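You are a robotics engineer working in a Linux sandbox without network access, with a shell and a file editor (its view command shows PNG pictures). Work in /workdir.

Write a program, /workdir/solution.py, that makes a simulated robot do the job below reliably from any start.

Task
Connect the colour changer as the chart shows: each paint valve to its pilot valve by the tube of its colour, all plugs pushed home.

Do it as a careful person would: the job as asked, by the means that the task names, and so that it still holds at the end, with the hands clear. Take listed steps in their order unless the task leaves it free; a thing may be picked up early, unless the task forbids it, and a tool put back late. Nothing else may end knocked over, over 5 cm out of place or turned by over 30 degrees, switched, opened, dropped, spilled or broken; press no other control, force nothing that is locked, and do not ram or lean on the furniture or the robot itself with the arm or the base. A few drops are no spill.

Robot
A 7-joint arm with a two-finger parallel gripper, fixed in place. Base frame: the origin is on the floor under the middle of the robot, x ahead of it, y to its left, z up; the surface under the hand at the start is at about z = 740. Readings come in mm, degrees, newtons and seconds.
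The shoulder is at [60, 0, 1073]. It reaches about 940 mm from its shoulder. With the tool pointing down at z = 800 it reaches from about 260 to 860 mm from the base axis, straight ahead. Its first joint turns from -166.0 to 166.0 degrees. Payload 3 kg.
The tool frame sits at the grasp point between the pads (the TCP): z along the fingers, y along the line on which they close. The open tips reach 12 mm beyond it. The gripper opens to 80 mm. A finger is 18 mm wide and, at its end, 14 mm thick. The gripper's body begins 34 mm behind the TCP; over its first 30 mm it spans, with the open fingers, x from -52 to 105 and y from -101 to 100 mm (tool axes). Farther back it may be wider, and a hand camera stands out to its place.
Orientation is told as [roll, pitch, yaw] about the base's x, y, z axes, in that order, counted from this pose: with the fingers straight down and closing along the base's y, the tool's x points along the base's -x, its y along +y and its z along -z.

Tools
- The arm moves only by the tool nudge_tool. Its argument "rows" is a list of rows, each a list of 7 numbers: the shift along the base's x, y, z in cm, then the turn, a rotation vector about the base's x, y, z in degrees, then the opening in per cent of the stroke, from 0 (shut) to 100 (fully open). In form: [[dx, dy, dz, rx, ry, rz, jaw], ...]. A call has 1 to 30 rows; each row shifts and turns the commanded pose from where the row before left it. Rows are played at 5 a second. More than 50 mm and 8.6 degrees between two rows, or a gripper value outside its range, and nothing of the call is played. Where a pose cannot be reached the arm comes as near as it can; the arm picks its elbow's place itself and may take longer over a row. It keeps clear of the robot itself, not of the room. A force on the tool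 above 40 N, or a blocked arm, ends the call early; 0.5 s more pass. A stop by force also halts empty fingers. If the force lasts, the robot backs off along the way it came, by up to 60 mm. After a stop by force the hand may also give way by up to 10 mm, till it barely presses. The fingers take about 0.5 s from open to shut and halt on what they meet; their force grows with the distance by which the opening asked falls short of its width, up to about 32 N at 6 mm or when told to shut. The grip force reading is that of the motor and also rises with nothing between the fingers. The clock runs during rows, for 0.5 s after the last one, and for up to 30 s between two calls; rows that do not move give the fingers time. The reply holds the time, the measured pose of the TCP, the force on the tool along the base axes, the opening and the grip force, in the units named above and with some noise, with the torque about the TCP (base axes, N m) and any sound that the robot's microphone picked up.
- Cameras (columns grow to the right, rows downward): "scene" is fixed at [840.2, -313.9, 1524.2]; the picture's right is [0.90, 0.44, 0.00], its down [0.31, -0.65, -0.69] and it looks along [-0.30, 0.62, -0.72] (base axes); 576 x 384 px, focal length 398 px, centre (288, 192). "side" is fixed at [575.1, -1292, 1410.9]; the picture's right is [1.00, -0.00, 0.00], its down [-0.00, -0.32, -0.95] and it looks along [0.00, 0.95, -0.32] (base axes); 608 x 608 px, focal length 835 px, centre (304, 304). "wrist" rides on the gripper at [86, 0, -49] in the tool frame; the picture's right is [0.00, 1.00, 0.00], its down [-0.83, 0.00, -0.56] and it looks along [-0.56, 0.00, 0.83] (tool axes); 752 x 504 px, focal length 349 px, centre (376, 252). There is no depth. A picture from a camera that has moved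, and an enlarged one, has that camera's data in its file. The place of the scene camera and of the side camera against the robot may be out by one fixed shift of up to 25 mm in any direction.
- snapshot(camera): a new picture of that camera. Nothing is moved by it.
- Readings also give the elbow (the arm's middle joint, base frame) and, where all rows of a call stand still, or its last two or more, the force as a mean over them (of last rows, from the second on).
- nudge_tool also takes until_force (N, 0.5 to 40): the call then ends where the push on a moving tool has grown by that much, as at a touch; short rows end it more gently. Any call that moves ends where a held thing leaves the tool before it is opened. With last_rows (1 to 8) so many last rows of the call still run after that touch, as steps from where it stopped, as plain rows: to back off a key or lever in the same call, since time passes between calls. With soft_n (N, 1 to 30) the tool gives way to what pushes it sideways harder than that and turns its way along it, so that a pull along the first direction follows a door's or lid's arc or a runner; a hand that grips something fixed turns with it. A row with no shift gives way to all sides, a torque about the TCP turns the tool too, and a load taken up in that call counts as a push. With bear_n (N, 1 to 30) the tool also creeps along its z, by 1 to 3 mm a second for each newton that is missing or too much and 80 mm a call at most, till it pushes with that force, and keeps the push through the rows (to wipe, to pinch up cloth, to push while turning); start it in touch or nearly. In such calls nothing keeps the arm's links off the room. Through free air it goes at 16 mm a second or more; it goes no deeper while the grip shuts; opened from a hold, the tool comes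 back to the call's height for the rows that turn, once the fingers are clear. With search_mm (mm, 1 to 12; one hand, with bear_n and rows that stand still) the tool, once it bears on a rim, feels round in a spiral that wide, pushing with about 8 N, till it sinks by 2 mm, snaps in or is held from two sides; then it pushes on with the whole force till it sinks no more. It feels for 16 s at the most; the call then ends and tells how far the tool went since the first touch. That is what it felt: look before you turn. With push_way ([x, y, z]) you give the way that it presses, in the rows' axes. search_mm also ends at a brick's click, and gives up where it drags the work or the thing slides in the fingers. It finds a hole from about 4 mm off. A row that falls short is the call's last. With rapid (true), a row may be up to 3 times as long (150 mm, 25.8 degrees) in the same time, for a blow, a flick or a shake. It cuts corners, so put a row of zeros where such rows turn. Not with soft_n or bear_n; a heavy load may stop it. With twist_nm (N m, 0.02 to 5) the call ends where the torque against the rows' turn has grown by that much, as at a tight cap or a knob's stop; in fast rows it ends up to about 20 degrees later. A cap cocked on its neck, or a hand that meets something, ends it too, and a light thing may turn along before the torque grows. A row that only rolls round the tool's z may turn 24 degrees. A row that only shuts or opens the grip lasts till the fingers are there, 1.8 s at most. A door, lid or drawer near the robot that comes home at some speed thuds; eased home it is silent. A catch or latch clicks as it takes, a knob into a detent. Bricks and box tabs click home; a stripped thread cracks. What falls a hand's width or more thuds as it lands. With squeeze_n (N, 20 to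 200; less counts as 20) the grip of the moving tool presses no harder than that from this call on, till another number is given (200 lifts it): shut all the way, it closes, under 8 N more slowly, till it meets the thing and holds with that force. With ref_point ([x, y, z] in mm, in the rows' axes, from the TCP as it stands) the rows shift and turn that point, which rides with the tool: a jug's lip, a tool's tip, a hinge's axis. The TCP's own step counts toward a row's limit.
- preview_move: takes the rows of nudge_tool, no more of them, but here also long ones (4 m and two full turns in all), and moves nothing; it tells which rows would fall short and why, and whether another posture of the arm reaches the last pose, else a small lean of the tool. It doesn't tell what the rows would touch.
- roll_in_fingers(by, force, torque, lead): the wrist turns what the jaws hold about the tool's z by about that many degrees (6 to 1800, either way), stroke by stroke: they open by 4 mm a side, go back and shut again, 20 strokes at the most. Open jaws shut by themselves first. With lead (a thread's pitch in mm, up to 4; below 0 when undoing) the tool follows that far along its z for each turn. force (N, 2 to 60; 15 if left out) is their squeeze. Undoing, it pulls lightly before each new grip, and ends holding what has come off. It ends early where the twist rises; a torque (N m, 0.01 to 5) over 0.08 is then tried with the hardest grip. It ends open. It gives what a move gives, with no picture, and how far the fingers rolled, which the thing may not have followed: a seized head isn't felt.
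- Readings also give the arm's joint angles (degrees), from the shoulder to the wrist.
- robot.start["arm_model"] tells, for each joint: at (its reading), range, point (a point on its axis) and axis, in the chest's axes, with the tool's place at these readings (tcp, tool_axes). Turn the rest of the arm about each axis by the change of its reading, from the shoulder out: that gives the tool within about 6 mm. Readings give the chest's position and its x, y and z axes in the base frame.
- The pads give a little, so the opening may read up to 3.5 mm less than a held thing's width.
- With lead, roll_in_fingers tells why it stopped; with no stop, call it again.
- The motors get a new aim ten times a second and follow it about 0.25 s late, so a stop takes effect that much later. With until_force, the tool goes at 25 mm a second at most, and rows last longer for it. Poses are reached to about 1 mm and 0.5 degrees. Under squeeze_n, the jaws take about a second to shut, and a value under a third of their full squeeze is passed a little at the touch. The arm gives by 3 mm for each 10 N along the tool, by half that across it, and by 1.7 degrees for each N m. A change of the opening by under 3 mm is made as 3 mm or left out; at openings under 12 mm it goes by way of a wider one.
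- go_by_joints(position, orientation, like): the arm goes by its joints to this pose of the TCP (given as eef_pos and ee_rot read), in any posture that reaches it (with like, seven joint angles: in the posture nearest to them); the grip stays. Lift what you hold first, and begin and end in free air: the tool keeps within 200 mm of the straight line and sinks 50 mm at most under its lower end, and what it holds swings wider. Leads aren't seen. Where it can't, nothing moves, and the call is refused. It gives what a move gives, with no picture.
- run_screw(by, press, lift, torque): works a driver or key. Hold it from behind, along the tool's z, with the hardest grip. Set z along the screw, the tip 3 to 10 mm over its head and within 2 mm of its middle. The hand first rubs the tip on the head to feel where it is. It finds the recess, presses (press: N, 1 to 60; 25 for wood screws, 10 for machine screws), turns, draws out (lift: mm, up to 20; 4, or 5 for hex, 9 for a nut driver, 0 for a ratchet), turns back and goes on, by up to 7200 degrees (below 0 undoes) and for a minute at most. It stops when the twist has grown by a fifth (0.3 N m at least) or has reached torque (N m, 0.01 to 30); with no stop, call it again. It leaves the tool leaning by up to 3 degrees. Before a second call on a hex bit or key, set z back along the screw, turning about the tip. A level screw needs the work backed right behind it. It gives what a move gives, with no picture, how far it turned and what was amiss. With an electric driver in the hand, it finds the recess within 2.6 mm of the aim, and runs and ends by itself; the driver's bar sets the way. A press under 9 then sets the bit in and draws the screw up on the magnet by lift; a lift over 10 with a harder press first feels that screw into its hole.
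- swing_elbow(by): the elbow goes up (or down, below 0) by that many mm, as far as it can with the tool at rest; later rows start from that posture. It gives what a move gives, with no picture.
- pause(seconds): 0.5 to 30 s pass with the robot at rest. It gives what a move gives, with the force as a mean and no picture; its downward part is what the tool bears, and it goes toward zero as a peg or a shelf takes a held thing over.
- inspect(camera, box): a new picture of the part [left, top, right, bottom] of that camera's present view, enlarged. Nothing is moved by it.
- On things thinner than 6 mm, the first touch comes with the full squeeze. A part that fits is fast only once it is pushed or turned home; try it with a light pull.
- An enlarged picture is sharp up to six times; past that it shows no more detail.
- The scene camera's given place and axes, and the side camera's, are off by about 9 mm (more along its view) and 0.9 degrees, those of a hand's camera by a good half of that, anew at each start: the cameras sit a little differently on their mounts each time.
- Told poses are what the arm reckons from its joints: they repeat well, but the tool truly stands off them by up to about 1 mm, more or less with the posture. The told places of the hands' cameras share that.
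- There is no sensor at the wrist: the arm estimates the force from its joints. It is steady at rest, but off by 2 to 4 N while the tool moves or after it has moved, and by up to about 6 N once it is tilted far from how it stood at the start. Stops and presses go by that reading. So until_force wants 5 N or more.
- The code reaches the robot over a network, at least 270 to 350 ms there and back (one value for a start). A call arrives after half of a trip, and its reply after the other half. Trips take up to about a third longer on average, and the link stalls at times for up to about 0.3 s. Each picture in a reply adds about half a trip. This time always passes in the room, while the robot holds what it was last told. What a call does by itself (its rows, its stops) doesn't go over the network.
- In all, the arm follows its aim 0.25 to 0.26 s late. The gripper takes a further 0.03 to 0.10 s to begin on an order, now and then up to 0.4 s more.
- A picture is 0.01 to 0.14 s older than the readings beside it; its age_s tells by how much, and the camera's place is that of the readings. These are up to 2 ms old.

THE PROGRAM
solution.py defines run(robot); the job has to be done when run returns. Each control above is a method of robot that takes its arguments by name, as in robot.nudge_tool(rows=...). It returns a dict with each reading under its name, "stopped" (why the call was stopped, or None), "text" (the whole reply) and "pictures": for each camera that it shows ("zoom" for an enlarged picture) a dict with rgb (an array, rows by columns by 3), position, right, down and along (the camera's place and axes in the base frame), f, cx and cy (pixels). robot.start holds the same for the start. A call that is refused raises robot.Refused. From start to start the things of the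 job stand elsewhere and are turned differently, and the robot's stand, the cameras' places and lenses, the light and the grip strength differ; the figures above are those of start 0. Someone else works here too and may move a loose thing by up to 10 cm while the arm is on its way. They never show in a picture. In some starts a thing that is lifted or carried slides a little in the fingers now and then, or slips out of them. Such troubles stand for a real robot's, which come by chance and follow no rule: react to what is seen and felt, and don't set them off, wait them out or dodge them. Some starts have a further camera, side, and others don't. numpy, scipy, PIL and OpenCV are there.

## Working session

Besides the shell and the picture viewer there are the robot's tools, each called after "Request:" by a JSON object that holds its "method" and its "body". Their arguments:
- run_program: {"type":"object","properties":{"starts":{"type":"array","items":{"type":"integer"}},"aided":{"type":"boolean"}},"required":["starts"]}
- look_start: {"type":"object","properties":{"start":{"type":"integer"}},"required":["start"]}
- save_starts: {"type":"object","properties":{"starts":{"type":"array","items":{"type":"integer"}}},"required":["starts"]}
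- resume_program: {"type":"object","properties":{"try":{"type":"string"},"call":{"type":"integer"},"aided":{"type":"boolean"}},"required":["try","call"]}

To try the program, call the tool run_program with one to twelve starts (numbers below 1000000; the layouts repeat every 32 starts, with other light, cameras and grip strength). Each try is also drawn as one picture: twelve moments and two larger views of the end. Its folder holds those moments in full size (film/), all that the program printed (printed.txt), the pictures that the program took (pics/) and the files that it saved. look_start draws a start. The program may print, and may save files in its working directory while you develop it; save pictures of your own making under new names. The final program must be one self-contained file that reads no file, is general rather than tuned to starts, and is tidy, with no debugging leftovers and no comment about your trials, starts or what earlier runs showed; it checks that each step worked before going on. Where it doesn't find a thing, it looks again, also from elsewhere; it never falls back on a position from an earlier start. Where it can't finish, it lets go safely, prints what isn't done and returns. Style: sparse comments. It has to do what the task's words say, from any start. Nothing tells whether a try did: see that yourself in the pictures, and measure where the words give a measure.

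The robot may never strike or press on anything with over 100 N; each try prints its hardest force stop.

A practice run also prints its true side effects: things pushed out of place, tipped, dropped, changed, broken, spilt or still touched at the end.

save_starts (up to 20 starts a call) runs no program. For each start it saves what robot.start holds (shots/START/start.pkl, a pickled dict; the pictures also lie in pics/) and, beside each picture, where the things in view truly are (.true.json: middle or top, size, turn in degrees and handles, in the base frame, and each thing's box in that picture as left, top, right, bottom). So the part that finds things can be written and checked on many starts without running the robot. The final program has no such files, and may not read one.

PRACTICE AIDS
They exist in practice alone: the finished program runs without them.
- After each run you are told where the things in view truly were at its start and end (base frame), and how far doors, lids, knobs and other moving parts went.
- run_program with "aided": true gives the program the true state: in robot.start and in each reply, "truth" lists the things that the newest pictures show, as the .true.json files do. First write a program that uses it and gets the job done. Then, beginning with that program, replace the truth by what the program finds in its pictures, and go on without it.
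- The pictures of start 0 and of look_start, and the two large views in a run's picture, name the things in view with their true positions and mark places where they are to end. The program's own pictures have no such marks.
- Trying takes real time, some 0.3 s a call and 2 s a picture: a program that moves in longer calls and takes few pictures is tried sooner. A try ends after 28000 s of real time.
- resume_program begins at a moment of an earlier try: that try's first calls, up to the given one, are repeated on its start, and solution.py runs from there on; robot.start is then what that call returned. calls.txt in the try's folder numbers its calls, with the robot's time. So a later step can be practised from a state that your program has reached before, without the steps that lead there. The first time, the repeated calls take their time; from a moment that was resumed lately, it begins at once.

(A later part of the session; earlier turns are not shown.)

```bash
cd /workdir; cat > dev/stat.sh <<'E'
#!/bin/bash
for d in /workdir/runs/$1_start*; do echo "$(basename $d) $(tail -1 $d/calls.txt | cut -d' ' -f2)s: $(grep -oE '^\[[0-9]+\] (PICK FAILED|[A-Z]{3,}( [A-Z]{4,})?[0-9]?|NO SNAP|weak|search)' $d/log.txt | cut -d' ' -f2- | sort | uniq -c | awk '{n=$1;$1="";printf "%s=%s",$0,n}')"; done
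E
chmod +x dev/stat.sh; dev/stat.sh 010; grep -v 'cal \|plan' runs/010_start25/log.txt | cut -c1-150 | tr -s ' ' | head -70
```

```text
010_start0 3451.7s:  DRAG=38 ENTER FAILED=1 NO SNAP=2 PICK=18 PICK FAILED=3 POP=1 PRESS=6 SURVEY2=2 search=2 weak=1
010_start12 1761.4s:  DRAG=10 ENTER FAILED=3 NO SNAP=1 PICK=19 PICK FAILED=1 PRESS=1 search=3
010_start18 1803.5s:  DRAG=8 ENTER FAILED=3 NO SNAP=1 PICK=19 PRESS=2 search=5
010_start25 1637.1s:  DRAG=7 ENTER FAILED=2 PICK=18 SURVEY2=4 search=2
010_start5 1829.5s:  DRAG=8 ENTER FAILED=1 PICK=18 POP=1 PRESS=11 search=2 weak=1
010_start6 1708.7s:  DRAG=8 ENTER FAILED=2 PICK=18 PICK FAILED=1 search=2
[27] chart [2 4 1 3 7 5 8 6] [97.9 97.3 98.9 95.7 94.1 96.2 97.5 97. ] [0. 0. 0. 0. 0.1 0.2 0. 0.4]
[43] survey 16 seated 0 latched 0
[43] DRAG orange [-56. 276.7 5.8 2.6 -1. ] to [-136. 366.7 2.6] [-56. 276.7 12.7] 2.65 0.0 False cost 2.48 0.0
[46] hover [ 0.5 0.4 -0.3 -0.3 -0.3] 0.35 0.8 1.0
[48] down [ 0.1 -0.1 -0.6] [-0.8 0.9 0.2]
[49] shut 11.8
[50] shifted [-135.8 366.6 30.2] [-0.2 1.2 -1.2] 11.8
[70] survey 16 seated 0 latched 0
[70] DRAG purple [-134.8 -102.3 5.9 7.4 -0.4] to [-246.3 -20.1 -3.6] [-246.3 -110.1 12.7] -3.55 0.0 True cost 3.46 0.04
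[73] hover tube 1.0 0.04
[75] down [-0.5 -0.8 -0.9] [-0.8 1.5 0.4]
[76] shut 2.8
[77] shifted [-246.7 -20.7 29.4] [-0.6 -0.3 -0.1] 2.8
[97] survey 16 seated 0 latched 0
[97] DRAG brown [ -91.9 -425.9 4.4 6. 2.1] to [-232.9 -216.6 57. ] [-272.9 -396.6 12.7] 56.98 0.0 True cost 4.31 0.07
[100] hover tube 1.0 0.11
[102] down [ 0.5 0.1 -0.8] [-0.7 0.8 0.1]
[103] shut 2.8
[104] shifted [-232.5 -216.9 30.1] [-0. 0.4 -1.2] 2.8
[126] survey 16 seated 0 latched 0
[126] PICK yellow [-64.5 108.3 5.8 1.4 -0. ] to 51.0 [-70. 108.1 15.7] 1.43 25.0 False cost 0.0 0.0
[129] hover [ 1.6 0.3 -0.1 0.1 -1.1] 0.28 0.72 0.85
[131] down [-0.6 -0.4 -0.4] [-0.8 0.6 -0.9]
[132] shut 11.8
[136] held [ 0.1 0.3 0.7 -0.7 -1.6] 0.56 11.8 [-1.6, -1.6, -1.6, -1.6]
[136] hole 0.94 [-0. 0.]
[140] entry [ 6.1 -0.5 -0.1] -6.15
[141] push [-16.1 50.6 48. ] [-24.6 1.5 1.3] {'snap'}
[143] pull [-0.8 0.2 -0.6] 6.79 2.55 False {'snap'}
[162] survey 16 seated 1 latched 1
[162] PICK blue [-41.8 -65.1 6. 0.4 0.6] to -17.0 [-47.3 -65.2 15.7] 0.38 25.0 False cost 0.01 0.01
[165] hover [ 0.8 0. -0.4 0.1 0.3] 0.03 0.93 0.57
[167] down [0.2 0.1 0.7] [-1.1 0.5 -1. ]
[168] shut 11.8
[172] held [ 0.1 0.6 0.1 -0.4 -0.8] 0.67 11.8 [-0.8, -0.8, -0.8, -0.8]
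[172] hole 0.97 [-0. 0.1]
[175] entry [ 6.6 0. -0.1] -7.99
[176] push [-16.2 -17.5 48.5] [-27.7 4.9 3.5] {'snap'}
[178] pull [-0.9 0. -0.1] 6.65 -2.05 True {'snap'}
[197] survey 15 seated 2 latched 2
[217] SURVEY2 16
[217] PICK purple [-130.8 -65.1 6. -13.8 0.6] to -51.0 [-136.1 -63.8 15.7] -13.77 25.0 False cost 0.12 0.12
[220] hover [ 2.7 -1.1 -1.6 0.3 0.1] -0.44 0.92 0.58
[222] down [-0.1 0.2 -0. ] [-0.5 0.4 -0.6]
[223] shut 11.8
[227] held [ 0.1 0.3 0. -0.2 0.3] 0.59 11.8 [0.3, 0.3, 0.3, 0.2]
[227] hole 0.97 [-0.1 0.1]
[231] entry [ 6. -0.1 0.1] -8.27
[232] push [-16.8 -51.7 48.4] [-28.9 3.9 3.8] {'snap'}
[234] pull [-0.7 0.1 -0.9] 7.99 1.34 True {'snap'}
[253] survey 16 seated 3 latched 3
[253] DRAG white [ -71.4 -235.2 6.1 10.2 0.4] to [-151.4 -235.2 10.2] [ -71.4 -235.2 12.7] 10.17 0.0 False cost 2.32 0.0
[256] hover [ 0.3 0.2 -0.3 0.1 -0.6] 0.1 0.93 0.97
[258] down [-0.3 -0.3 0.5] [-0.6 1.2 -0.4]
[259] shut 11.8
[260] shifted [-152.1 -235.6 30.5] [-0.1 0.6 -1.4] 11.8
[280] survey 16 seated 3 latched 3
[280] PICK white [ -83.8 -285.6 6.3 14. 0.6] to -286.0 [ -89.2 -286.9 15.7] 14.0 25.0 False cost 0.0 0.0
[283] hover [ 0.7 0. -0.1 0.1 -1.4] -0.13 0.89 0.57
[285] down [ 0.2 0.7 -0.2] [-0.8 -0.3 -0.8]
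[286] shut 11.8
[290] held [ 0. 0.6 -0.1 -0.2 -0.7] 0.69 11.8 [-0.8, -0.7, -0.9, -0.7]
[290] hole 0.97 [-0.1 0.1]
[293] entry [ 6.5 -0.4 -0.5] -5.23
[294] push [ -15.1 -287.3 49.3] [-4.9 2.9 1.4] {'snap'}
[296] pull [-0.3 0.2 -0.2] 6.93 -4.74 True {'snap'}
[315] survey 15 seated 4 latched 4
[337] SURVEY2 16
[337] DRAG white [-101.8 -173.5 5.8 43.8 -0.1] to [-141.8 -218.5 23.8] [-101.8 -173.5 12.7] 23.82 0.0 False cost 2.44 0.2
[340] hover [ 0.5 0.6 -0.3 -0.2 -0. ] 0.35 0.96 1.0
```

```bash
cd /workdir && ls && wc -l src/*.py && cat src/h_job.py
```

```text
__pycache__
dev
pics
runs
shots
solution.py
src
start0
  114 src/a_core.py
   75 src/b_fixture.py
  341 src/c_see.py
   67 src/d_chart.py
   77 src/e1_rod.py
  319 src/e2_plan.py
  128 src/f_arm.py
   51 src/g_setup.py
  271 src/h_job.py
 1443 total
def read_wiring(arm):
    """For each colour the y of its paint valve's socket and of its pilot valve's."""
    def sight(pos, lean):
        return Sight(arm.picture_from(np.array(pos), tool_axes(0, lean)), arm.frame, arm.mount)

    for back, aside, up in ((0, 0, 0), (20, 50, 20), (20, -50, 20), (-10, 0, 40), (40, 0, -10)):
        digits = pilot_digits([sight([-100 - back, y + aside / 3, 150], 22) for y in (-235, 235)])
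        pilots = digits is not None and read_chart(sight([-40 - back, aside, 325 + up], 35), digits)
        if pilots:
            return {colour: (y, PILOT_Y[pilots[colour]]) for colour, y in zip(COLOURS, PAINT_Y)}
    raise GiveUp("the chart could not be read")


def find_hole(view, y):
    """The middle of a socket, from the strip of its ring that shows between the shut fingers."""
    def strip(margin):
        return grid(0, np.arange(-5.7 - margin, 5.71 + margin, cell), np.arange(-4.5 - margin, 11 + margin, cell))

    cell, centre = 0.15, np.array([0, y, SOCKET_Z])
    radius = np.linalg.norm(strip(0), axis=-1)
    template = blur((radius > 5.75) & (radius < 8.5), 2.5)
    patch = view.sample(view.rgb, centre + strip(20 * cell))
    score, shift = peak(cv2.matchTemplate(patch[..., 0] - patch[..., 2], template, cv2.TM_CCOEFF_NORMED))
    LOG("hole", score, shift * cell)  # DEV
    return centre + (score > 0.7) * np.r_[0, shift * cell]


class Job:
    def __init__(self, arm):
        self.arm = arm
        self.sockets, self.latched = {}, set()
        self.looks = 0

    def sight(self, picture):
        return Sight(picture, self.arm.frame, self.arm.mount)

    def sweep(self, stations):
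        stations = stations[::-1] if self.arm.pos[1] > 0 else stations
        return [self.sight(self.arm.picture_of(target, eye)) for target, eye in stations]

    def overhead(self):
        self.looks += 1
        ys = np.linspace(-370, 370, 8) + 20 * (self.looks % 3 - 1)
        return self.sweep([([-100, y, 0], [-205, y, 265]) if n % 2 else ([-85, y, 0], [-115, y, 290])
                           for n, y in enumerate(ys)])

    def aslant(self):
        ys = np.linspace(-420, 420, 10) + 20 * (self.looks % 3 - 1)
        return self.sweep([([-110, y, 0], [-250, 0.9 * y, 175]) if n % 2 else ([-160, y, 0], [-190, 0.8 * y, 300])
                           for n, y in enumerate(ys)])

    def holds_plug(self):
        return 9 < self.arm.width < 13.5

    def let_go(self):
        arm = self.arm
        arm.move(opening=max(arm.width + 7.5, 14) if arm.opening < arm.width - 1 else None)
        arm.move(arm.pos - 60 * arm.axes[:, 2], step=20)

    def offset_seen(self, move):
        """How far to the side the thing to be grasped now lies; None if it is not there."""
        plug, grasp = move.plug, move.grasp
        sight, side = self.sight(self.arm.picture()), grasp.axes[:, 1]
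        if move.by_tube:
            offsets = np.arange(-5, 5.1, 0.5)
            mask = sight.sample(sight.masks[plug.colour], grasp.spot + offsets[:, None] * side)
            LOG("hover tube", mask.max(), mask @ offsets / (mask.sum() + 1e-6))  # DEV
            return side * np.clip(mask @ offsets / mask.sum(), -2, 2) if mask.max() > 0.3 else None
        pose, support = fit_plug([sight], plug.colour, plug.pose,
                                 lambda pose: (pose - plug.pose) * [0.3, 0.3, 1, 0.1, 0.5])
        aside, score = (pose[:3] - plug.pos) @ side, plug_score([sight] * 2, plug.colour, plug.pose)
        LOG("hover", pose - plug.pose, aside, support, score)  # DEV
        if support < 0.3 or score < 0.2 or abs(aside) > 3.5 or abs(pose[3] - plug.pose[3]) > 12:
            return None
        return side * aside

    def pick(self, move):
        arm, grasp = self.arm, move.grasp
        arm.travel(np.r_[grasp.hover[:2], 150], grasp.axes)
        offset = self.offset_seen(move) if arm.settle(grasp.hover, grasp.axes) else None
        if offset is None:
            return False
        pos = grasp.pos + offset
        arm.move(opening=grasp.opening)
        arm.move(pos - move.by_tube * 1.2 * UP, grasp.axes, until_force=10)
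        LOG("down", arm.pos - pos, arm.force)  # DEV
        if np.linalg.norm(arm.pos - pos) < 3:
            arm.move(opening=1.5 * move.by_tube, rest=1)
            LOG("shut", arm.width)  # DEV
            if 2 < arm.width < 6.5 if move.by_tube else self.holds_plug():
                return True
        self.let_go()
        return False

    def lay_down(self):
        arm = self.arm
        arm.move(np.r_[arm.pos[:2], 17], until_force=8)
        self.let_go()

    def shift(self, move):
        self.arm.follow(move.poses(), step=20, until_force=11)
        LOG("shifted", self.arm.pos, self.arm.force, self.arm.width)  # DEV
        self.lay_down()

    def push_home(self):
        """Pushes the held plug on from partly in, and tries it with a light pull."""
        arm = self.arm
        line = arm.pos * [0, 1, 1]
        for reach in (-8, -4):
            if "snap" in arm.heard and reach > -8:
                break
            arm.move(line + [reach, 0, 0], step=2.5, until_force=27, rest=1)
            LOG("push", arm.pos, arm.force, arm.heard)  # DEV
        home = line + [arm.pos[0] - 0.5, 0, 0]
        arm.move(home, step=5)
        slack = arm.force[0]
        arm.move(home - [3.5, 0, 0], step=4, rest=2)
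        firm = arm.force[0] - slack > 5 and home[0] - arm.pos[0] < 1.8
        LOG("pull", arm.pos - home, arm.force[0], slack, firm, arm.heard)  # DEV
        arm.move(home + [1, 0, 0], step=5)
        done = "snap" in arm.heard and "pop" not in arm.heard
        arm.heard.clear()
        return done, firm

    def press(self, y, x):
        """Grips a plug that sits in its socket with its barrel's middle at x, and pushes it home."""
        arm = self.arm
        arm.move(np.array([x - 8, y, SOCKET_Z + GRIP_ABOVE - 1]), until_force=10)
        arm.move(opening=0, rest=1)
        arm.heard.clear()
        if self.holds_plug() and any(self.push_home()):
            self.latched.add(y)
        self.let_go()

    def press_again(self, plug):
        arm, axes = self.arm, tool_axes(0, LEAN)
        hover = np.array([plug.pos[0] - 8, plug.socket, SOCKET_Z + GRIP_ABOVE]) - 45 * axes[:, 2]
        arm.travel(np.r_[hover[:2], 150], axes)
        if arm.settle(hover, axes, opening=19):
            self.press(plug.socket, plug.pos[0])

    def measure_held(self, colour, y, held):
        """The held plug and the socket's hole, from one close picture."""
        arm = self.arm
        sight = self.sight(arm.robot.inspect(camera="wrist", box=[253, 320, 499, 485])["pictures"]["zoom"])
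        expected = np.r_[arm.pos + held, 0, 0]

        def doubt(pose):
            return np.tile((pose - expected) * [0.4, 0.03, 0.03, 0.1, 0.015], 10)

        fits = [fit_plug([sight], colour, expected + [0, 0, dz, 0, pitch], doubt, reaches=(3, 2, 1, 0.6))
                for dz, pitch in ((0, 0), (0, 10), (0, -10), (-3, 0))]
        pose, support = max(fits, key=lambda fit: fit[1] - 0.002 * abs(fit[0][4]))
        LOG("held", pose - expected, support, arm.width, [round(float(f[0][4]), 1) for f in fits])  # DEV
        return Plug(colour, pose if support > 0.3 else expected), find_hole(sight, y)

    def enter(self, move):
        """Sets the held plug's pin into the socket."""
        arm, y, axes = self.arm, move.socket, tool_axes(0, LEAN)
        held = np.array([(move.plug.pos - move.grasp.pos) @ heading(move.grasp.yaw), 0, -GRIP_ABOVE])
        front = np.array([-14 - PLUG_TIP, y, SOCKET_Z - 12]) - held
        arm.move(np.r_[front[:2], 65], axes)
        for attempt in range(2):
            if not arm.settle(front, axes, step=12) or not self.holds_plug():
                return False
            plug, hole = self.measure_held(move.plug.colour, y, held)
            if abs(plug.pose[4]) > 12:
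                return False
            mouth = arm.pos + hole - plug.along(PLUG_TIP)
            level = arm.pos + hole - plug.along(-3.0)
            near = mouth - [5, 0, 0]
            arm.move(mouth - [10, 0, 0], step=8)
            arm.settle(near, step=8)
            if abs(arm.pos - near)[1:].max() > 0.5:
                arm.settle(near)
            free = arm.force[0]
            arm.heard.discard("snap")
            arm.follow([(mouth + [3, 0, 0], None), (np.r_[mouth[0] + 8, level[1:]], None)], step=2, until_force=12)
            LOG("entry", arm.pos - mouth, arm.force[0] - free)  # DEV
            if attempt and arm.pos[0] < mouth[0] + 4:
                arm.move(bear_n=12, search_mm=4, push_way=heading(arm.frame[3]).tolist())
                LOG("search", arm.pos - mouth, arm.force[0] - free)  # DEV
            if arm.pos[0] > mouth[0] + 4 or "snap" in arm.heard:
                return self.holds_plug()
            arm.move(mouth - [12, 0, 0], step=5)
        return False

    def connect(self, move):
        arm = self.arm
        if not arm.follow(move.poses(), step=20) or not self.holds_plug():
            LOG("CARRY FAILED", arm.width, arm.reading["stopped"])  # DEV
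            self.lay_down() if arm.width > 2 else self.let_go()
        elif not self.enter(move):
            LOG("ENTER FAILED", arm.width, arm.reading["stopped"])  # DEV
            if arm.width > 2:
                arm.follow(move.poses()[::-1] + [(move.grasp.pos + 20 * UP, None)], step=20)
                self.lay_down()
            else:
                self.let_go()
        else:
            self.heed_pop()
            if self.push_home()[0]:
                self.latched.add(move.socket)
            else: LOG("NO SNAP")  # DEV
            self.let_go()

    def heed_pop(self):
        """A plug that was heard to come out may be any of them."""
        if "pop" in self.arm.heard:
            LOG("POP")  # DEV
            self.latched.clear()
            self.arm.heard.discard("pop")

    def next_move(self, planner):
        sights = self.overhead()
        found = find_plugs(sights, self.sockets, self.latched)
        plugs = join_up(sights, found)
        SAVE("survey", (self.arm.frame, self.arm.mount, [(p.colour, p.pose, p.tube, p.socket, p.score) for p in plugs]))  # DEV
        LOG("survey", len(found), "seated", sum(p.socket is not None for p in plugs), "latched", len(self.latched))  # DEV
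        move = planner.choose(plugs)
        if len(found) < len(SOCKET_Y) and (move is None or move.socket is None):
            more = self.aslant()
            found = find_plugs(more, self.sockets, self.latched, found)
            plugs = join_up(sights + more, found)
            SAVE("survey", (self.arm.frame, self.arm.mount, [(p.colour, p.pose, p.tube, p.socket, p.score) for p in plugs]))  # DEV
            LOG("SURVEY2", len(found))  # DEV
            move = planner.choose(plugs)
        return plugs, move

    def work(self):
        arm = self.arm
        calibrate(arm, find_changer(arm))
        self.sockets = read_wiring(arm)
        planner, idle, presses = Planner(arm, self.sockets), 0, []
        for _ in range(60):
            plugs, move = self.next_move(planner)
            self.latched &= {plug.socket for plug in plugs}
            if len(self.latched) == len(SOCKET_Y):
                return
            unsure = [plug for plug in plugs
                      if plug.socket not in {None, *self.latched} and presses.count(plug.socket) < 4]
            idle = 0 if move or unsure else idle + 1
            if idle == 3:
                raise GiveUp("no further plug could be found and grasped")
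            for plug in unsure:
                LOG("PRESS", plug.colour, plug.pose)  # DEV
                presses.append(plug.socket)
                self.press_again(plug)
            if move and not unsure:
                LOG("PICK" if move.socket else "DRAG", move.plug.colour, move.plug.pose, "to", move.socket or np.array(move.way[-1]), move.grasp.pos, move.grasp.yaw, move.grasp.lean, move.by_tube, "cost", move.cost, move.grasp.cost)  # DEV
                planner.tried.append(move)
                if self.pick(move):
                    self.shift(move) if move.socket is None else self.connect(move)
                else: LOG("PICK FAILED")  # DEV
            self.heed_pop()
        raise GiveUp("too many attempts failed")


def run(robot):
    robot = Counted(robot)  # DEV
    arm = Arm(robot)
    job = Job(arm)
    try:
        job.work()
        print("All eight tubes are connected as the chart shows.")
    except (GiveUp, robot.Refused) as reason:
        if arm.pos[2] < 100:
            job.lay_down() if arm.opening < 5 and arm.pos[0] < -40 else job.let_go()
            arm.move(arm.pos + 100 * UP)
        open_ones = [colour for colour in COLOURS if not job.latched >= set(job.sockets.get(colour, [None]))]
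        print(f"Not done: {', '.join(open_ones)} ({reason}).")
```

```bash
cd /workdir && cat src/e2_plan.py src/e1_rod.py
```

```text
LEAN, CARRY_Z = 25.0, 75.0
GRIP_BACK, GRIP_ABOVE = 5.5, 9.2
BLOCKED, BURIED = 3.5, 6.0
HAND = np.array([(x * u, y * v, z) for u in (-1, 1) for v in (-1, -0.5, 0, 0.5, 1)
                 for x, y, z in ((9, 28, 12), (10, 40, -24), (20, 102, -34), (20, 102, -70), (28, 102, -110))]
                + [(x, y * v, z) for v in (-1, 0, 1)
                   for x, y, z in ((-52, 17, -48), (-52, 17, -86), (98, 45, -49), (113, 45, -70))])


class Grasp:
    """spot: the point to be held; pos: the tool's place."""

    def __init__(self, spot, pos, yaw, lean, opening, cost):
        self.spot, self.pos, self.yaw, self.lean, self.opening, self.cost = spot, pos, yaw, lean, opening, cost

    @property
    def axes(self):
        return tool_axes(self.yaw, self.lean)

    @property
    def hover(self):
        return self.pos - 65 * self.axes[:, 2]


class Move:
    """Takes a plug to a socket or, without one, lays plug or tube elsewhere; way: (x, y, yaw) corners."""

    def __init__(self, plug, grasp, way, cost, socket=None, by_tube=False, height=CARRY_Z):
        self.plug, self.grasp, self.way, self.cost = plug, grasp, way, cost
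        self.socket, self.by_tube, self.height = socket, by_tube, height
        self.before = self.after = None
        self.twist, self.hindrances = 0.0, {}

    def poses(self):
        return [(np.array([x, y, self.height]), tool_axes(yaw, self.grasp.lean)) for x, y, yaw in self.way]


def plug_beads(plug):
    """Obstacles are rows of (x, y, z, radius, rigid)."""
    stations = np.arange(-20, 24, 3.0)
    radii = np.interp(stations, [-22, -14, -10, 10, 14], [3, 4.5, PLUG_R, PLUG_R, 2.5])
    return np.c_[plug.along(stations), radii, np.full(len(radii), plug.socket is not None)]


def tube_beads(plug):
    index = np.arange(len(plug.tube))
    return np.c_[plug.tube.clip([-1e4, -1e4, TUBE_R]), np.full(len(index), TUBE_R),
                 (index < 2) & (plug.socket is not None)]


def beads(plugs):
    rows = [part(plug) for plug in plugs for part in (plug_beads, tube_beads)]
    return np.vstack(rows + [[-999.0, 0, 0, 0, 0]])


def far_end(plug):
    """Beads of the mate and of the tube beyond this plug's trace."""
    return np.vstack([plug_beads(plug.mate), tube_beads(plug.mate)[:max(68 - len(plug.tube), 0)]])


def crowding(pos, axes, opening, things, doubt=0.0):
    """Cost of what the fingers would meet on their way in to each of several grasps."""
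    x, y, z = np.moveaxis((things[:, :3] - pos[:, None]) @ axes, -1, 0)

    def gap(thickness):
        outside = np.stack([abs(x) - 9, abs(y) - opening[:, None] / 2 - thickness, z - 12])
        return np.linalg.norm(outside.clip(0), axis=0) + outside.max(0).clip(None, 0) - things[:, 3]

    tip, flank = gap(14.5), gap(14.5 + 12 * ramp(z, -6, -24))
    room = np.where(things[:, 4] > 0, flank, tip + 2 * ramp(things[:, 2], 10, 20)).min(1)
    return (0.7 * (3 - room).clip(0) + 0.05 * (-flank.min(1)).clip(0)
            + 0.3 * ramp(room, 10, 0) + doubt * ramp(room, 25, 3))


def hand_cost(arm, pos, axes):
    points = pos[:, None] + HAND @ axes.swapaxes(1, 2)
    height = changer_height(points, 3)
    hits = ((height > 0) & (points[..., 2] < height + 3)).any(1)
    return np.where(hits | (arm.stretch(pos, axes) > REACH), np.inf, 0)


def laid(plug, chain, socket):
    """The two plugs as they would lie with the chain, the first one in that socket or loose."""
    line = resample(chain[2:-2], int(TUBE_LENGTH / TUBE_STEP) + 1)
    droop = (SOCKET_Z - TUBE_R) * np.cos(np.pi / 2 * ramp(TUBE_STEP * np.arange(len(line)), 0, 120)) ** 2
    tube = np.c_[line, 4 + droop * (socket is not None) + droop[::-1] * (plug.mate.socket is not None)]
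    pair = []
    for joints, own, y in ((chain, tube, socket), (chain[::-1], tube[::-1], plug.mate.socket)):
        pose = [*(0.1 * joints[0] + 0.9 * joints[1]), PLUG_R, yaw_of(joints[0] - joints[2]), 0]
        pair.append(Plug(plug.colour, pose if y is None else seat(y)))
        pair[-1].tube, pair[-1].socket, pair[-1].score, pair[-1].doubt = own, y, 1.0, 0.9
    pair[0].mate, pair[1].mate = pair[1], pair[0]
    return tuple(pair)


def crosses_itself(chain):
    joints = chain @ [1, 1j]
    side = ((joints - joints[:-1, None]) * np.diff(joints).conj()[:, None]).imag
    straddles = side[:, :-1] * side[:, 1:] < -1e-3
    return (straddles & straddles.T).any()


def winding(chain):
    return wrap(np.diff(yaw_of(np.diff(chain, axis=0)))).sum()


def anchored(plug):
    return [] if plug.mate.socket is None else [LINKS - 2, LINKS - 1, LINKS]


class Planner:
    """Chooses moves that leave the other loose plugs free to be grasped."""

    def __init__(self, arm, sockets):
        self.arm, self.sockets = arm, sockets
        self.tried = []

    def best(self, colour, spot, pos, yaw, lean, opening, cost, things, doubt=0.0):
        axes = tool_axes(yaw, lean)
        things = things[np.linalg.norm(things[:, :2] - spot[:2], axis=1).argsort()[:150]]
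        cost = cost + crowding(pos, axes, opening, things, doubt) + hand_cost(self.arm, pos, axes)
        for move in self.tried:
            if move.plug.colour == colour and np.linalg.norm((move.grasp.spot - spot)[:2]) < 12:
                cost = cost + 0.7 + (abs(yaw - move.grasp.yaw) < 7)
        i = cost.argmin()
        return Grasp(spot, pos[i], yaw[i], lean[i], opening[i], cost[i])

    def plug_grasp(self, plug, others, doubt=0.0):
        """The best grasp from which a plug can be pushed home."""
        things = np.vstack([others, tube_beads(plug)[6:], far_end(plug)])
        close = things[abs(things[:, :2] - plug.pos[:2]).max(1) < 35]
        offsets = close[:, None, :3] - plug.along(np.arange(-20, 25, 4.0))
        covered = (np.linalg.norm(offsets[..., :2], axis=-1) < close[:, 3:4] + 3) & (offsets[..., 2] > 2)
        skew, back, lean = grid(np.arange(-40, 41, 10), [3, GRIP_BACK, 8.5], LEAN).reshape(-1, 3).T
        yaw, slant = plug.pose[3] + skew, np.radians(abs(skew))
        pos = plug.along(2 - back) - 2 * heading(yaw)
        pos[:, 2] = GRIP_ABOVE + np.where(pos[:, 2] > PLUG_R + 2, pos[:, 2], PLUG_R)
        opening = 2 * (PLUG_R / np.cos(slant) + 11 * np.tan(slant) + 2.5)
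        cost = ((skew / 32) ** 2 + abs(back - GRIP_BACK) / 8 + (yaw / 80) ** 4 + (plug.pose[4] / 9) ** 2
                + 1.5 * covered.any())
        return self.best(plug.colour, plug.pos, pos, yaw, lean, opening, cost, things, doubt)

    def shifting_grasp(self, colour, spot, direction, radius, things):
        """The best grasp of a plug or tube that is only to be laid elsewhere."""
        skew, turn, lean = grid([-40, -20, 0, 20, 40], [0, 180], [0, LEAN]).reshape(-1, 3).T
        yaw, slant = wrap(direction + skew + turn), np.radians(abs(skew))
        pos = spot + (lean / 12)[:, None] * heading(yaw)
        pos[:, 2] = np.maximum(12.7 + lean / 9, spot[2] + 6)
        opening = 2 * (radius / np.cos(slant) + 9 * np.tan(slant) + 4)
        cost = (skew / 45) ** 2 + (yaw / 110) ** 4 + lean / 50
        return self.best(colour, spot, pos, yaw, lean, opening, cost, things)

    def insertion(self, plug, y, others=()):
        grasp = self.plug_grasp(plug, beads(others), plug.doubt)
        x0, y0 = grasp.hover[:2]
        out = min(x0, -70, -25 - 105 * np.sin(np.radians(min(abs(grasp.yaw), 90))))
        way = [(x0, y0, grasp.yaw), (out, y0, grasp.yaw), (-70, y, 0)]
        return Move(plug, grasp, way, grasp.cost if plug.score else np.inf, socket=y)

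    def insertions(self, pair):
        """All insertions that can follow from a tube's lie, with the lie that each leaves."""
        moves = []
        for plug in pair:
            for y in self.sockets[plug.colour]:
                if plug.socket is not None or plug.mate.socket == y:
                    continue
                move, chain = self.insertion(plug, y), chain_of(plug)
                way = [(*move.grasp.pos[:2], plug.pose[3]), *move.way, (-PLUG_SHOULDER - GRIP_BACK, y, 0)]
                chain = slide(chain, [0, 1, 2], anchored(plug), ride(chain[:3], [way], 15))[0]
                move.before, move.after = pair, laid(plug, chain, y)
                if plug.mate.socket is None:
                    plain_bow = 180 * np.sign(2 * y - sum(self.sockets[plug.colour]))
                    move.twist = 8 * (abs(winding(chain) - plain_bow) > 180) + 3 * crosses_itself(chain)
                    move.after[1].score = plug.mate.score
                moves += [move] + self.insertions(move.after)
        return moves

    def hindrance(self, move, pair):
        """What another tube, lying so, adds to the cost of an insertion."""
        plug = move.plug
        if pair not in move.hindrances:
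            things, extra = beads(pair), 0.0
            if move.cost < BLOCKED and np.linalg.norm(things[:, :2] - plug.pos[:2], axis=1).min() < 55:
                cost = self.plug_grasp(plug, things, max(plug.doubt, pair[0].doubt)).cost
                extra = np.clip(cost - move.cost, 0, BLOCKED)
            if plug.doubt == pair[0].doubt == 0 and pair[0].socket is pair[1].socket is None:
                offsets = things[:, None, :3] - plug.tube
                extra += 0.7 * (offsets[np.linalg.norm(offsets[..., :2], axis=-1) < 7, 2].sum() > 4)
            move.hindrances[pair] = extra
        return move.hindrances[pair]

    def order(self, pairs, moves):
        """Beam search for the cheapest order: its total, and (move, cost, the other tubes then) per step."""
        lies = list(pairs) + [move.after for move in moves]
        before = np.array([lies.index(move.before) for move in moves])
        table = np.array([[self.hindrance(move, lie) if lie[0].colour != move.plug.colour else 0
                           for move in moves] for lie in lies])
        own, twist = np.array([(min(move.cost, BLOCKED), move.twist) for move in moves]).T
        hold = np.array([move.plug.mate.socket is not None for move in moves])
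        states, totals = (np.arange(len(lies)) < len(pairs))[None], np.zeros(1)
        history = []
        for step in range(sum(plug.socket is None for pair in pairs for plug in pair)):
            costs = own + states @ table
            costs = np.where(costs < BLOCKED, costs, BURIED + hold + 0.2 * (costs - BLOCKED))
            parent, chosen = np.nonzero(states[:, before])
            urgency = np.where(costs < BLOCKED, 1.01, 0.995) ** step
            sums = totals[parent] + (costs * urgency + twist)[parent, chosen]
            rank = sums.argsort()[:4000]
            parent, chosen, sums = parent[rank], chosen[rank], sums[rank]
            grown, every = states[parent], np.arange(len(parent))
            grown[every, before[chosen]], grown[every, len(pairs) + chosen] = False, True
            keep = np.sort(np.unique(grown @ 2 ** np.arange(len(lies)), return_index=True)[1])
            history.append((states, costs, parent[keep], chosen[keep]))
            states, totals = grown[keep], sums[keep]
        plan, i = [], 0
        for states, costs, parent, chosen in history[::-1]:
            move, cost, i = moves[chosen[i]], costs[parent[i], chosen[i]], parent[i]
            others = [plug for k in np.flatnonzero(states[i]) if lies[k] is not move.before for plug in lies[k]]
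            plan.insert(0, (move, cost, others))
        return totals[0], plan

    def handles(self, plug, others):
        """Up to three places near a plug to shift it by: (grasp, held joints, whether on the tube)."""
        found = []
        if plug.score:
            things = np.vstack([others, far_end(plug), tube_beads(plug)[6:]])
            grasp = self.shifting_grasp(plug.colour, plug.pos, plug.pose[3], PLUG_R, things)
            found.append((grasp.cost - 0.5, grasp, [0, 1, 2], False))
        for end in (plug, plug.mate):
            own, rest = tube_beads(end), np.vstack([others, far_end(end), plug_beads(end)])
            for i in range(2, len(own) - 3, 2):
                arc = TUBE_STEP * i if end is plug else TUBE_LENGTH - TUBE_STEP * i
                if end is plug or arc > TUBE_STEP * len(plug.tube):
                    things = np.vstack([rest, own[:max(i - 7, 0)], own[i + 8:]])
                    direction, joint = yaw_of(own[i - 1] - own[i + 1]), 2 + int(arc / LINK)
                    grasp = self.shifting_grasp(plug.colour, own[i, :3], direction, TUBE_R, things)
                    found.append((grasp.cost + arc / 80, grasp, [joint, joint + 1], True))
        chosen = []
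        for _, grasp, joints, by_tube in sorted(found, key=lambda item: item[0]):
            if grasp.cost < 2 * BURIED and all(abs(joints[0] - other[1][0]) > 2 for other in chosen):
                chosen.append((grasp, joints, by_tube))
        return chosen[:3]

    def shifts(self, plug, handle, things):
        """Moves that lay a plug elsewhere by one handle, costed without regard to how it then lies."""
        (grasp, joints, by_tube), chain = handle, chain_of(plug)
        start, crossed = np.r_[grasp.pos[:2], grasp.yaw], crosses_itself(chain)
        straighten = np.clip(-yaw_of(chain[joints[0]] - chain[joints[-1]]), -100 - grasp.yaw, 100 - grasp.yaw)
        turns = [0, straighten] if joints[0] < 7 and abs(straighten) > 25 else [0]
        ends = start + grid(np.arange(-160, 81, 40), np.arange(-180, 181, 45), turns).reshape(-1, 3)
        slack = LINK * (LINKS - 1.5 - joints[-1]) - 25 if anchored(plug) else np.inf
        ends = ends[(abs(ends[:, :2] - [-165, 0]) < [105, 420]).all(1) & (abs(ends - start).max(1) > 20)
                    & (np.linalg.norm(ends[:, :2] - chain[-3], axis=1) < slack)]
        if len(ends) == 0:
            return
        steps = ride(chain[joints], [[start, end] for end in ends], 10)
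        for end, result in zip(ends, slide(chain, joints, anchored(plug), steps)):
            path = np.linspace(start, end, 12)
            beside = np.linalg.norm(things[:, None, :2] - path[:, :2], axis=-1).min(1) < 30
            height = max([30, grasp.pos[2], *(things[beside, 2] + things[beside, 3] + 16)])
            places = np.c_[path[:, :2], np.r_[np.full(11, height), 16]]
            cost = 2 + grasp.cost + 0.5 * by_tube + joints[0] / 12 + np.linalg.norm(end - start) / 250
            cost += hand_cost(self.arm, places, tool_axes(path[:, 2], grasp.lean)).max()
            cost += (-235 - result[[1, -2], 0]).clip(0).sum() / 10 + (-300 - result[:, 0]).clip(0).mean() / 15
            pushed = joints[0] > 3 and (result[1] - chain[1]) @ plug.axis[:2] > 10
            if cost < np.inf and not pushed:
                move = Move(plug, grasp, [start, end], cost + 2 * (crosses_itself(result) > crossed), None, by_tube, height)
                move.after = laid(plug, result, None)
                yield move

    def promising_shifts(self, plug, others_now, others_then):
        things, later = beads(others_now), beads(others_then)

        def promise(move):
            costs = [self.plug_grasp(end, later, 1.5).cost for end in move.after if end.socket is None]
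            if costs[0] >= BLOCKED:
                move.cost += 2 + (move.after[0].pos[0] - plug.pos[0]) / 40
            return move.cost + sum(cost if cost < BLOCKED else BURIED for cost in costs)

        for handle in self.handles(plug, things):
            yield from sorted(self.shifts(plug, handle, things), key=promise)[:3]

    def choose(self, plugs):
        """The next move, or None."""
        pairs = {plug.colour: (plug, plug.mate) for plug in plugs}
        options = {colour: self.insertions(pair) for colour, pair in pairs.items()}
        if not any(options.values()):
            return None
        total, plan = self.order(pairs.values(), sum(options.values(), []))
        LOG("plan", round(total, 1), " ".join(f"{m.plug.colour[:3]}{m.socket:.0f}:{c + m.twist:.1f}" for m, c, _ in plan))  # DEV

        def others(colour):
            return [plug for plug in plugs if plug.colour != colour]

        stuck, choices = [], []
        for move, cost, others_then in plan:
            colour = move.plug.colour
            plug = move.plug if move.before is pairs[colour] else next(
                first.plug.mate for first, _, _ in plan if first.after is move.before)
            if cost + move.twist >= BLOCKED:
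                stuck.append((plug, others_then))
            if plug is move.plug and not choices:
                direct = self.insertion(plug, move.socket, others(colour))
                if direct.cost < BLOCKED:
                    choices.append((total + 4 * (move is not plan[0][0]), direct))
                elif cost < BLOCKED:
                    stuck.append((plug, others_then))
        for plug, others_then in stuck[:3]:
            for move in self.promising_shifts(plug, others(plug.colour), others_then):
                lies = {**pairs, plug.colour: move.after}
                moves = {**options, plug.colour: self.insertions(move.after)}
                choices.append((move.cost + self.order(lies.values(), sum(moves.values(), []))[0], move))
        first = plan[0][0]
        tight = self.insertion(first.plug, first.socket, others(first.plug.colour))
        if BLOCKED <= tight.cost < BURIED:
            choices.append((total + tight.cost - BLOCKED, tight))
        return min(choices, key=lambda choice: choice[0], default=(0, None))[1]


# A tube with its two plugs as a chain of links on the bench
LINK, LINKS = 20.0, 22
BENDING, PLUG_DRAG = 2600.0, 5.0


def resample(line, count):
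    arc = np.r_[0, np.linalg.norm(np.diff(line, axis=0), axis=1).cumsum()]
    return np.stack([np.interp(np.linspace(0, arc[-1], count), arc, column) for column in line.T], 1)


def chain_of(plug):
    """The chain's joints from this plug to its mate; an unseen stretch is taken as a bow."""
    line, back = plug.tube[:, :2], plug.mate.tube[::-1, :2]
    full = int(TUBE_LENGTH / TUBE_STEP) + 1
    if len(line) < len(back):
        line = line[:max(full - len(back), 1)]
    else:
        back = back[-max(full - len(line), 1):]
    gap, missing = back[0] - line[-1], TUBE_STEP * (full + 1 - len(line) - len(back))
    middle, out = line[-1] + gap / 2, unit(gap[::-1] * [1, -1])
    out *= np.sign(out @ (middle - (line[-5:][0] + back[:5][-1]) / 2))
    depth = 0.5 * np.sqrt(max(missing ** 2 - 1.5 * gap @ gap, 0))
    turn = np.linspace(0, np.pi, 9)[:, None]
    bow = middle - gap / 2 * np.cos(turn) + depth * out * np.sin(turn)
    ends = PLUG_TAIL + LINK * np.array([2.0, 1])
    return np.vstack([plug.along(ends)[:, :2], resample(np.vstack([line, bow, back]), LINKS - 3),
                      plug.mate.along(ends[::-1])[:, :2]])


def slide(chain, held, fixed, steps):
    """Where a chain ends up, by bending against friction, for many ways of the held joints.

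    steps: (way, step, held joint, xy); fixed: the joints that stay in a socket.
    """
    index = np.arange(LINKS + 1)
    drag = np.where((index < 3) | (index > LINKS - 3), PLUG_DRAG, 1.0)
    lengths = np.linalg.norm(np.diff(chain, axis=0), axis=1)
    angles = np.unwrap(np.radians(yaw_of(np.diff(chain, axis=0))))
    middle = np.exp(-0.5 * ((index[1:-1] - LINKS / 2) / 1.3) ** 2)
    rest = 0.95 * np.pi * np.sign(np.diff(angles) @ middle ** 0.3) * middle / middle.sum()
    stiffness = BENDING * np.r_[50, 2, np.ones(LINKS - 5), 2, 50]
    bend = np.c_[np.zeros((LINKS - 1, 2)), np.diff(np.eye(LINKS), axis=0)]
    elastic = bend.T @ (stiffness[:, None] * bend) + np.diag(np.r_[0, 0, np.full(LINKS, BENDING)])
    before = np.tri(LINKS + 1, LINKS, -1)
    state = np.tile(np.r_[chain[0], angles], (len(steps), 1))

    def shape():
        links = lengths * np.exp(1j * state[:, 2:])
        return state[:, :1] + 1j * state[:, 1:2] + links @ before.T, links

    for step in np.moveaxis(steps @ [1, 1j], 1, 0):
        start = shape()[0]
        for slack in (3.0, 0.5, 0.2, 0.1):
            joints, links = shape()
            weight, target = drag / (abs(joints - start) + slack), start.copy()
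            wall = (joints.real > -6) & (abs(joints.imag) < 307)
            weight[wall], target[wall] = weight[wall] + 3, -6 + 1j * joints.imag[wall]
            weight[:, held], target[:, held] = 3000, step
            weight[:, fixed], target[:, fixed] = 3000, chain[fixed] @ [1, 1j]
            jacobian = np.concatenate([np.broadcast_to([1, 1j], joints.shape + (2,)),
                                       1j * links[:, None] * before], 2)
            weighted = (jacobian.conj() * weight[..., None]).swapaxes(1, 2)
            force = (weighted @ (target - joints)[..., None]).real
            force -= ((stiffness * (state @ bend.T - rest)) @ bend)[..., None]
            state += np.linalg.solve((weighted @ jacobian).real + elastic, force)[..., 0]
    joints = shape()[0]
    return np.stack([joints.real, joints.imag], -1)


def ride(points, ways, count=20):
    """Steps of points that ride with the hand along ways of (x, y, yaw) corners."""
    poses = np.array([resample(np.array(way, float), count + 1) for way in ways])
    places, turns = poses[..., :2] @ [1, 1j], np.exp(1j * np.radians(poses[..., 2] - poses[:, :1, 2]))
    moved = places[:, 1:, None] + turns[:, 1:, None] * (points @ [1, 1j] - places[:, :1, None])
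    return np.stack([moved.real, moved.imag], -1)
```

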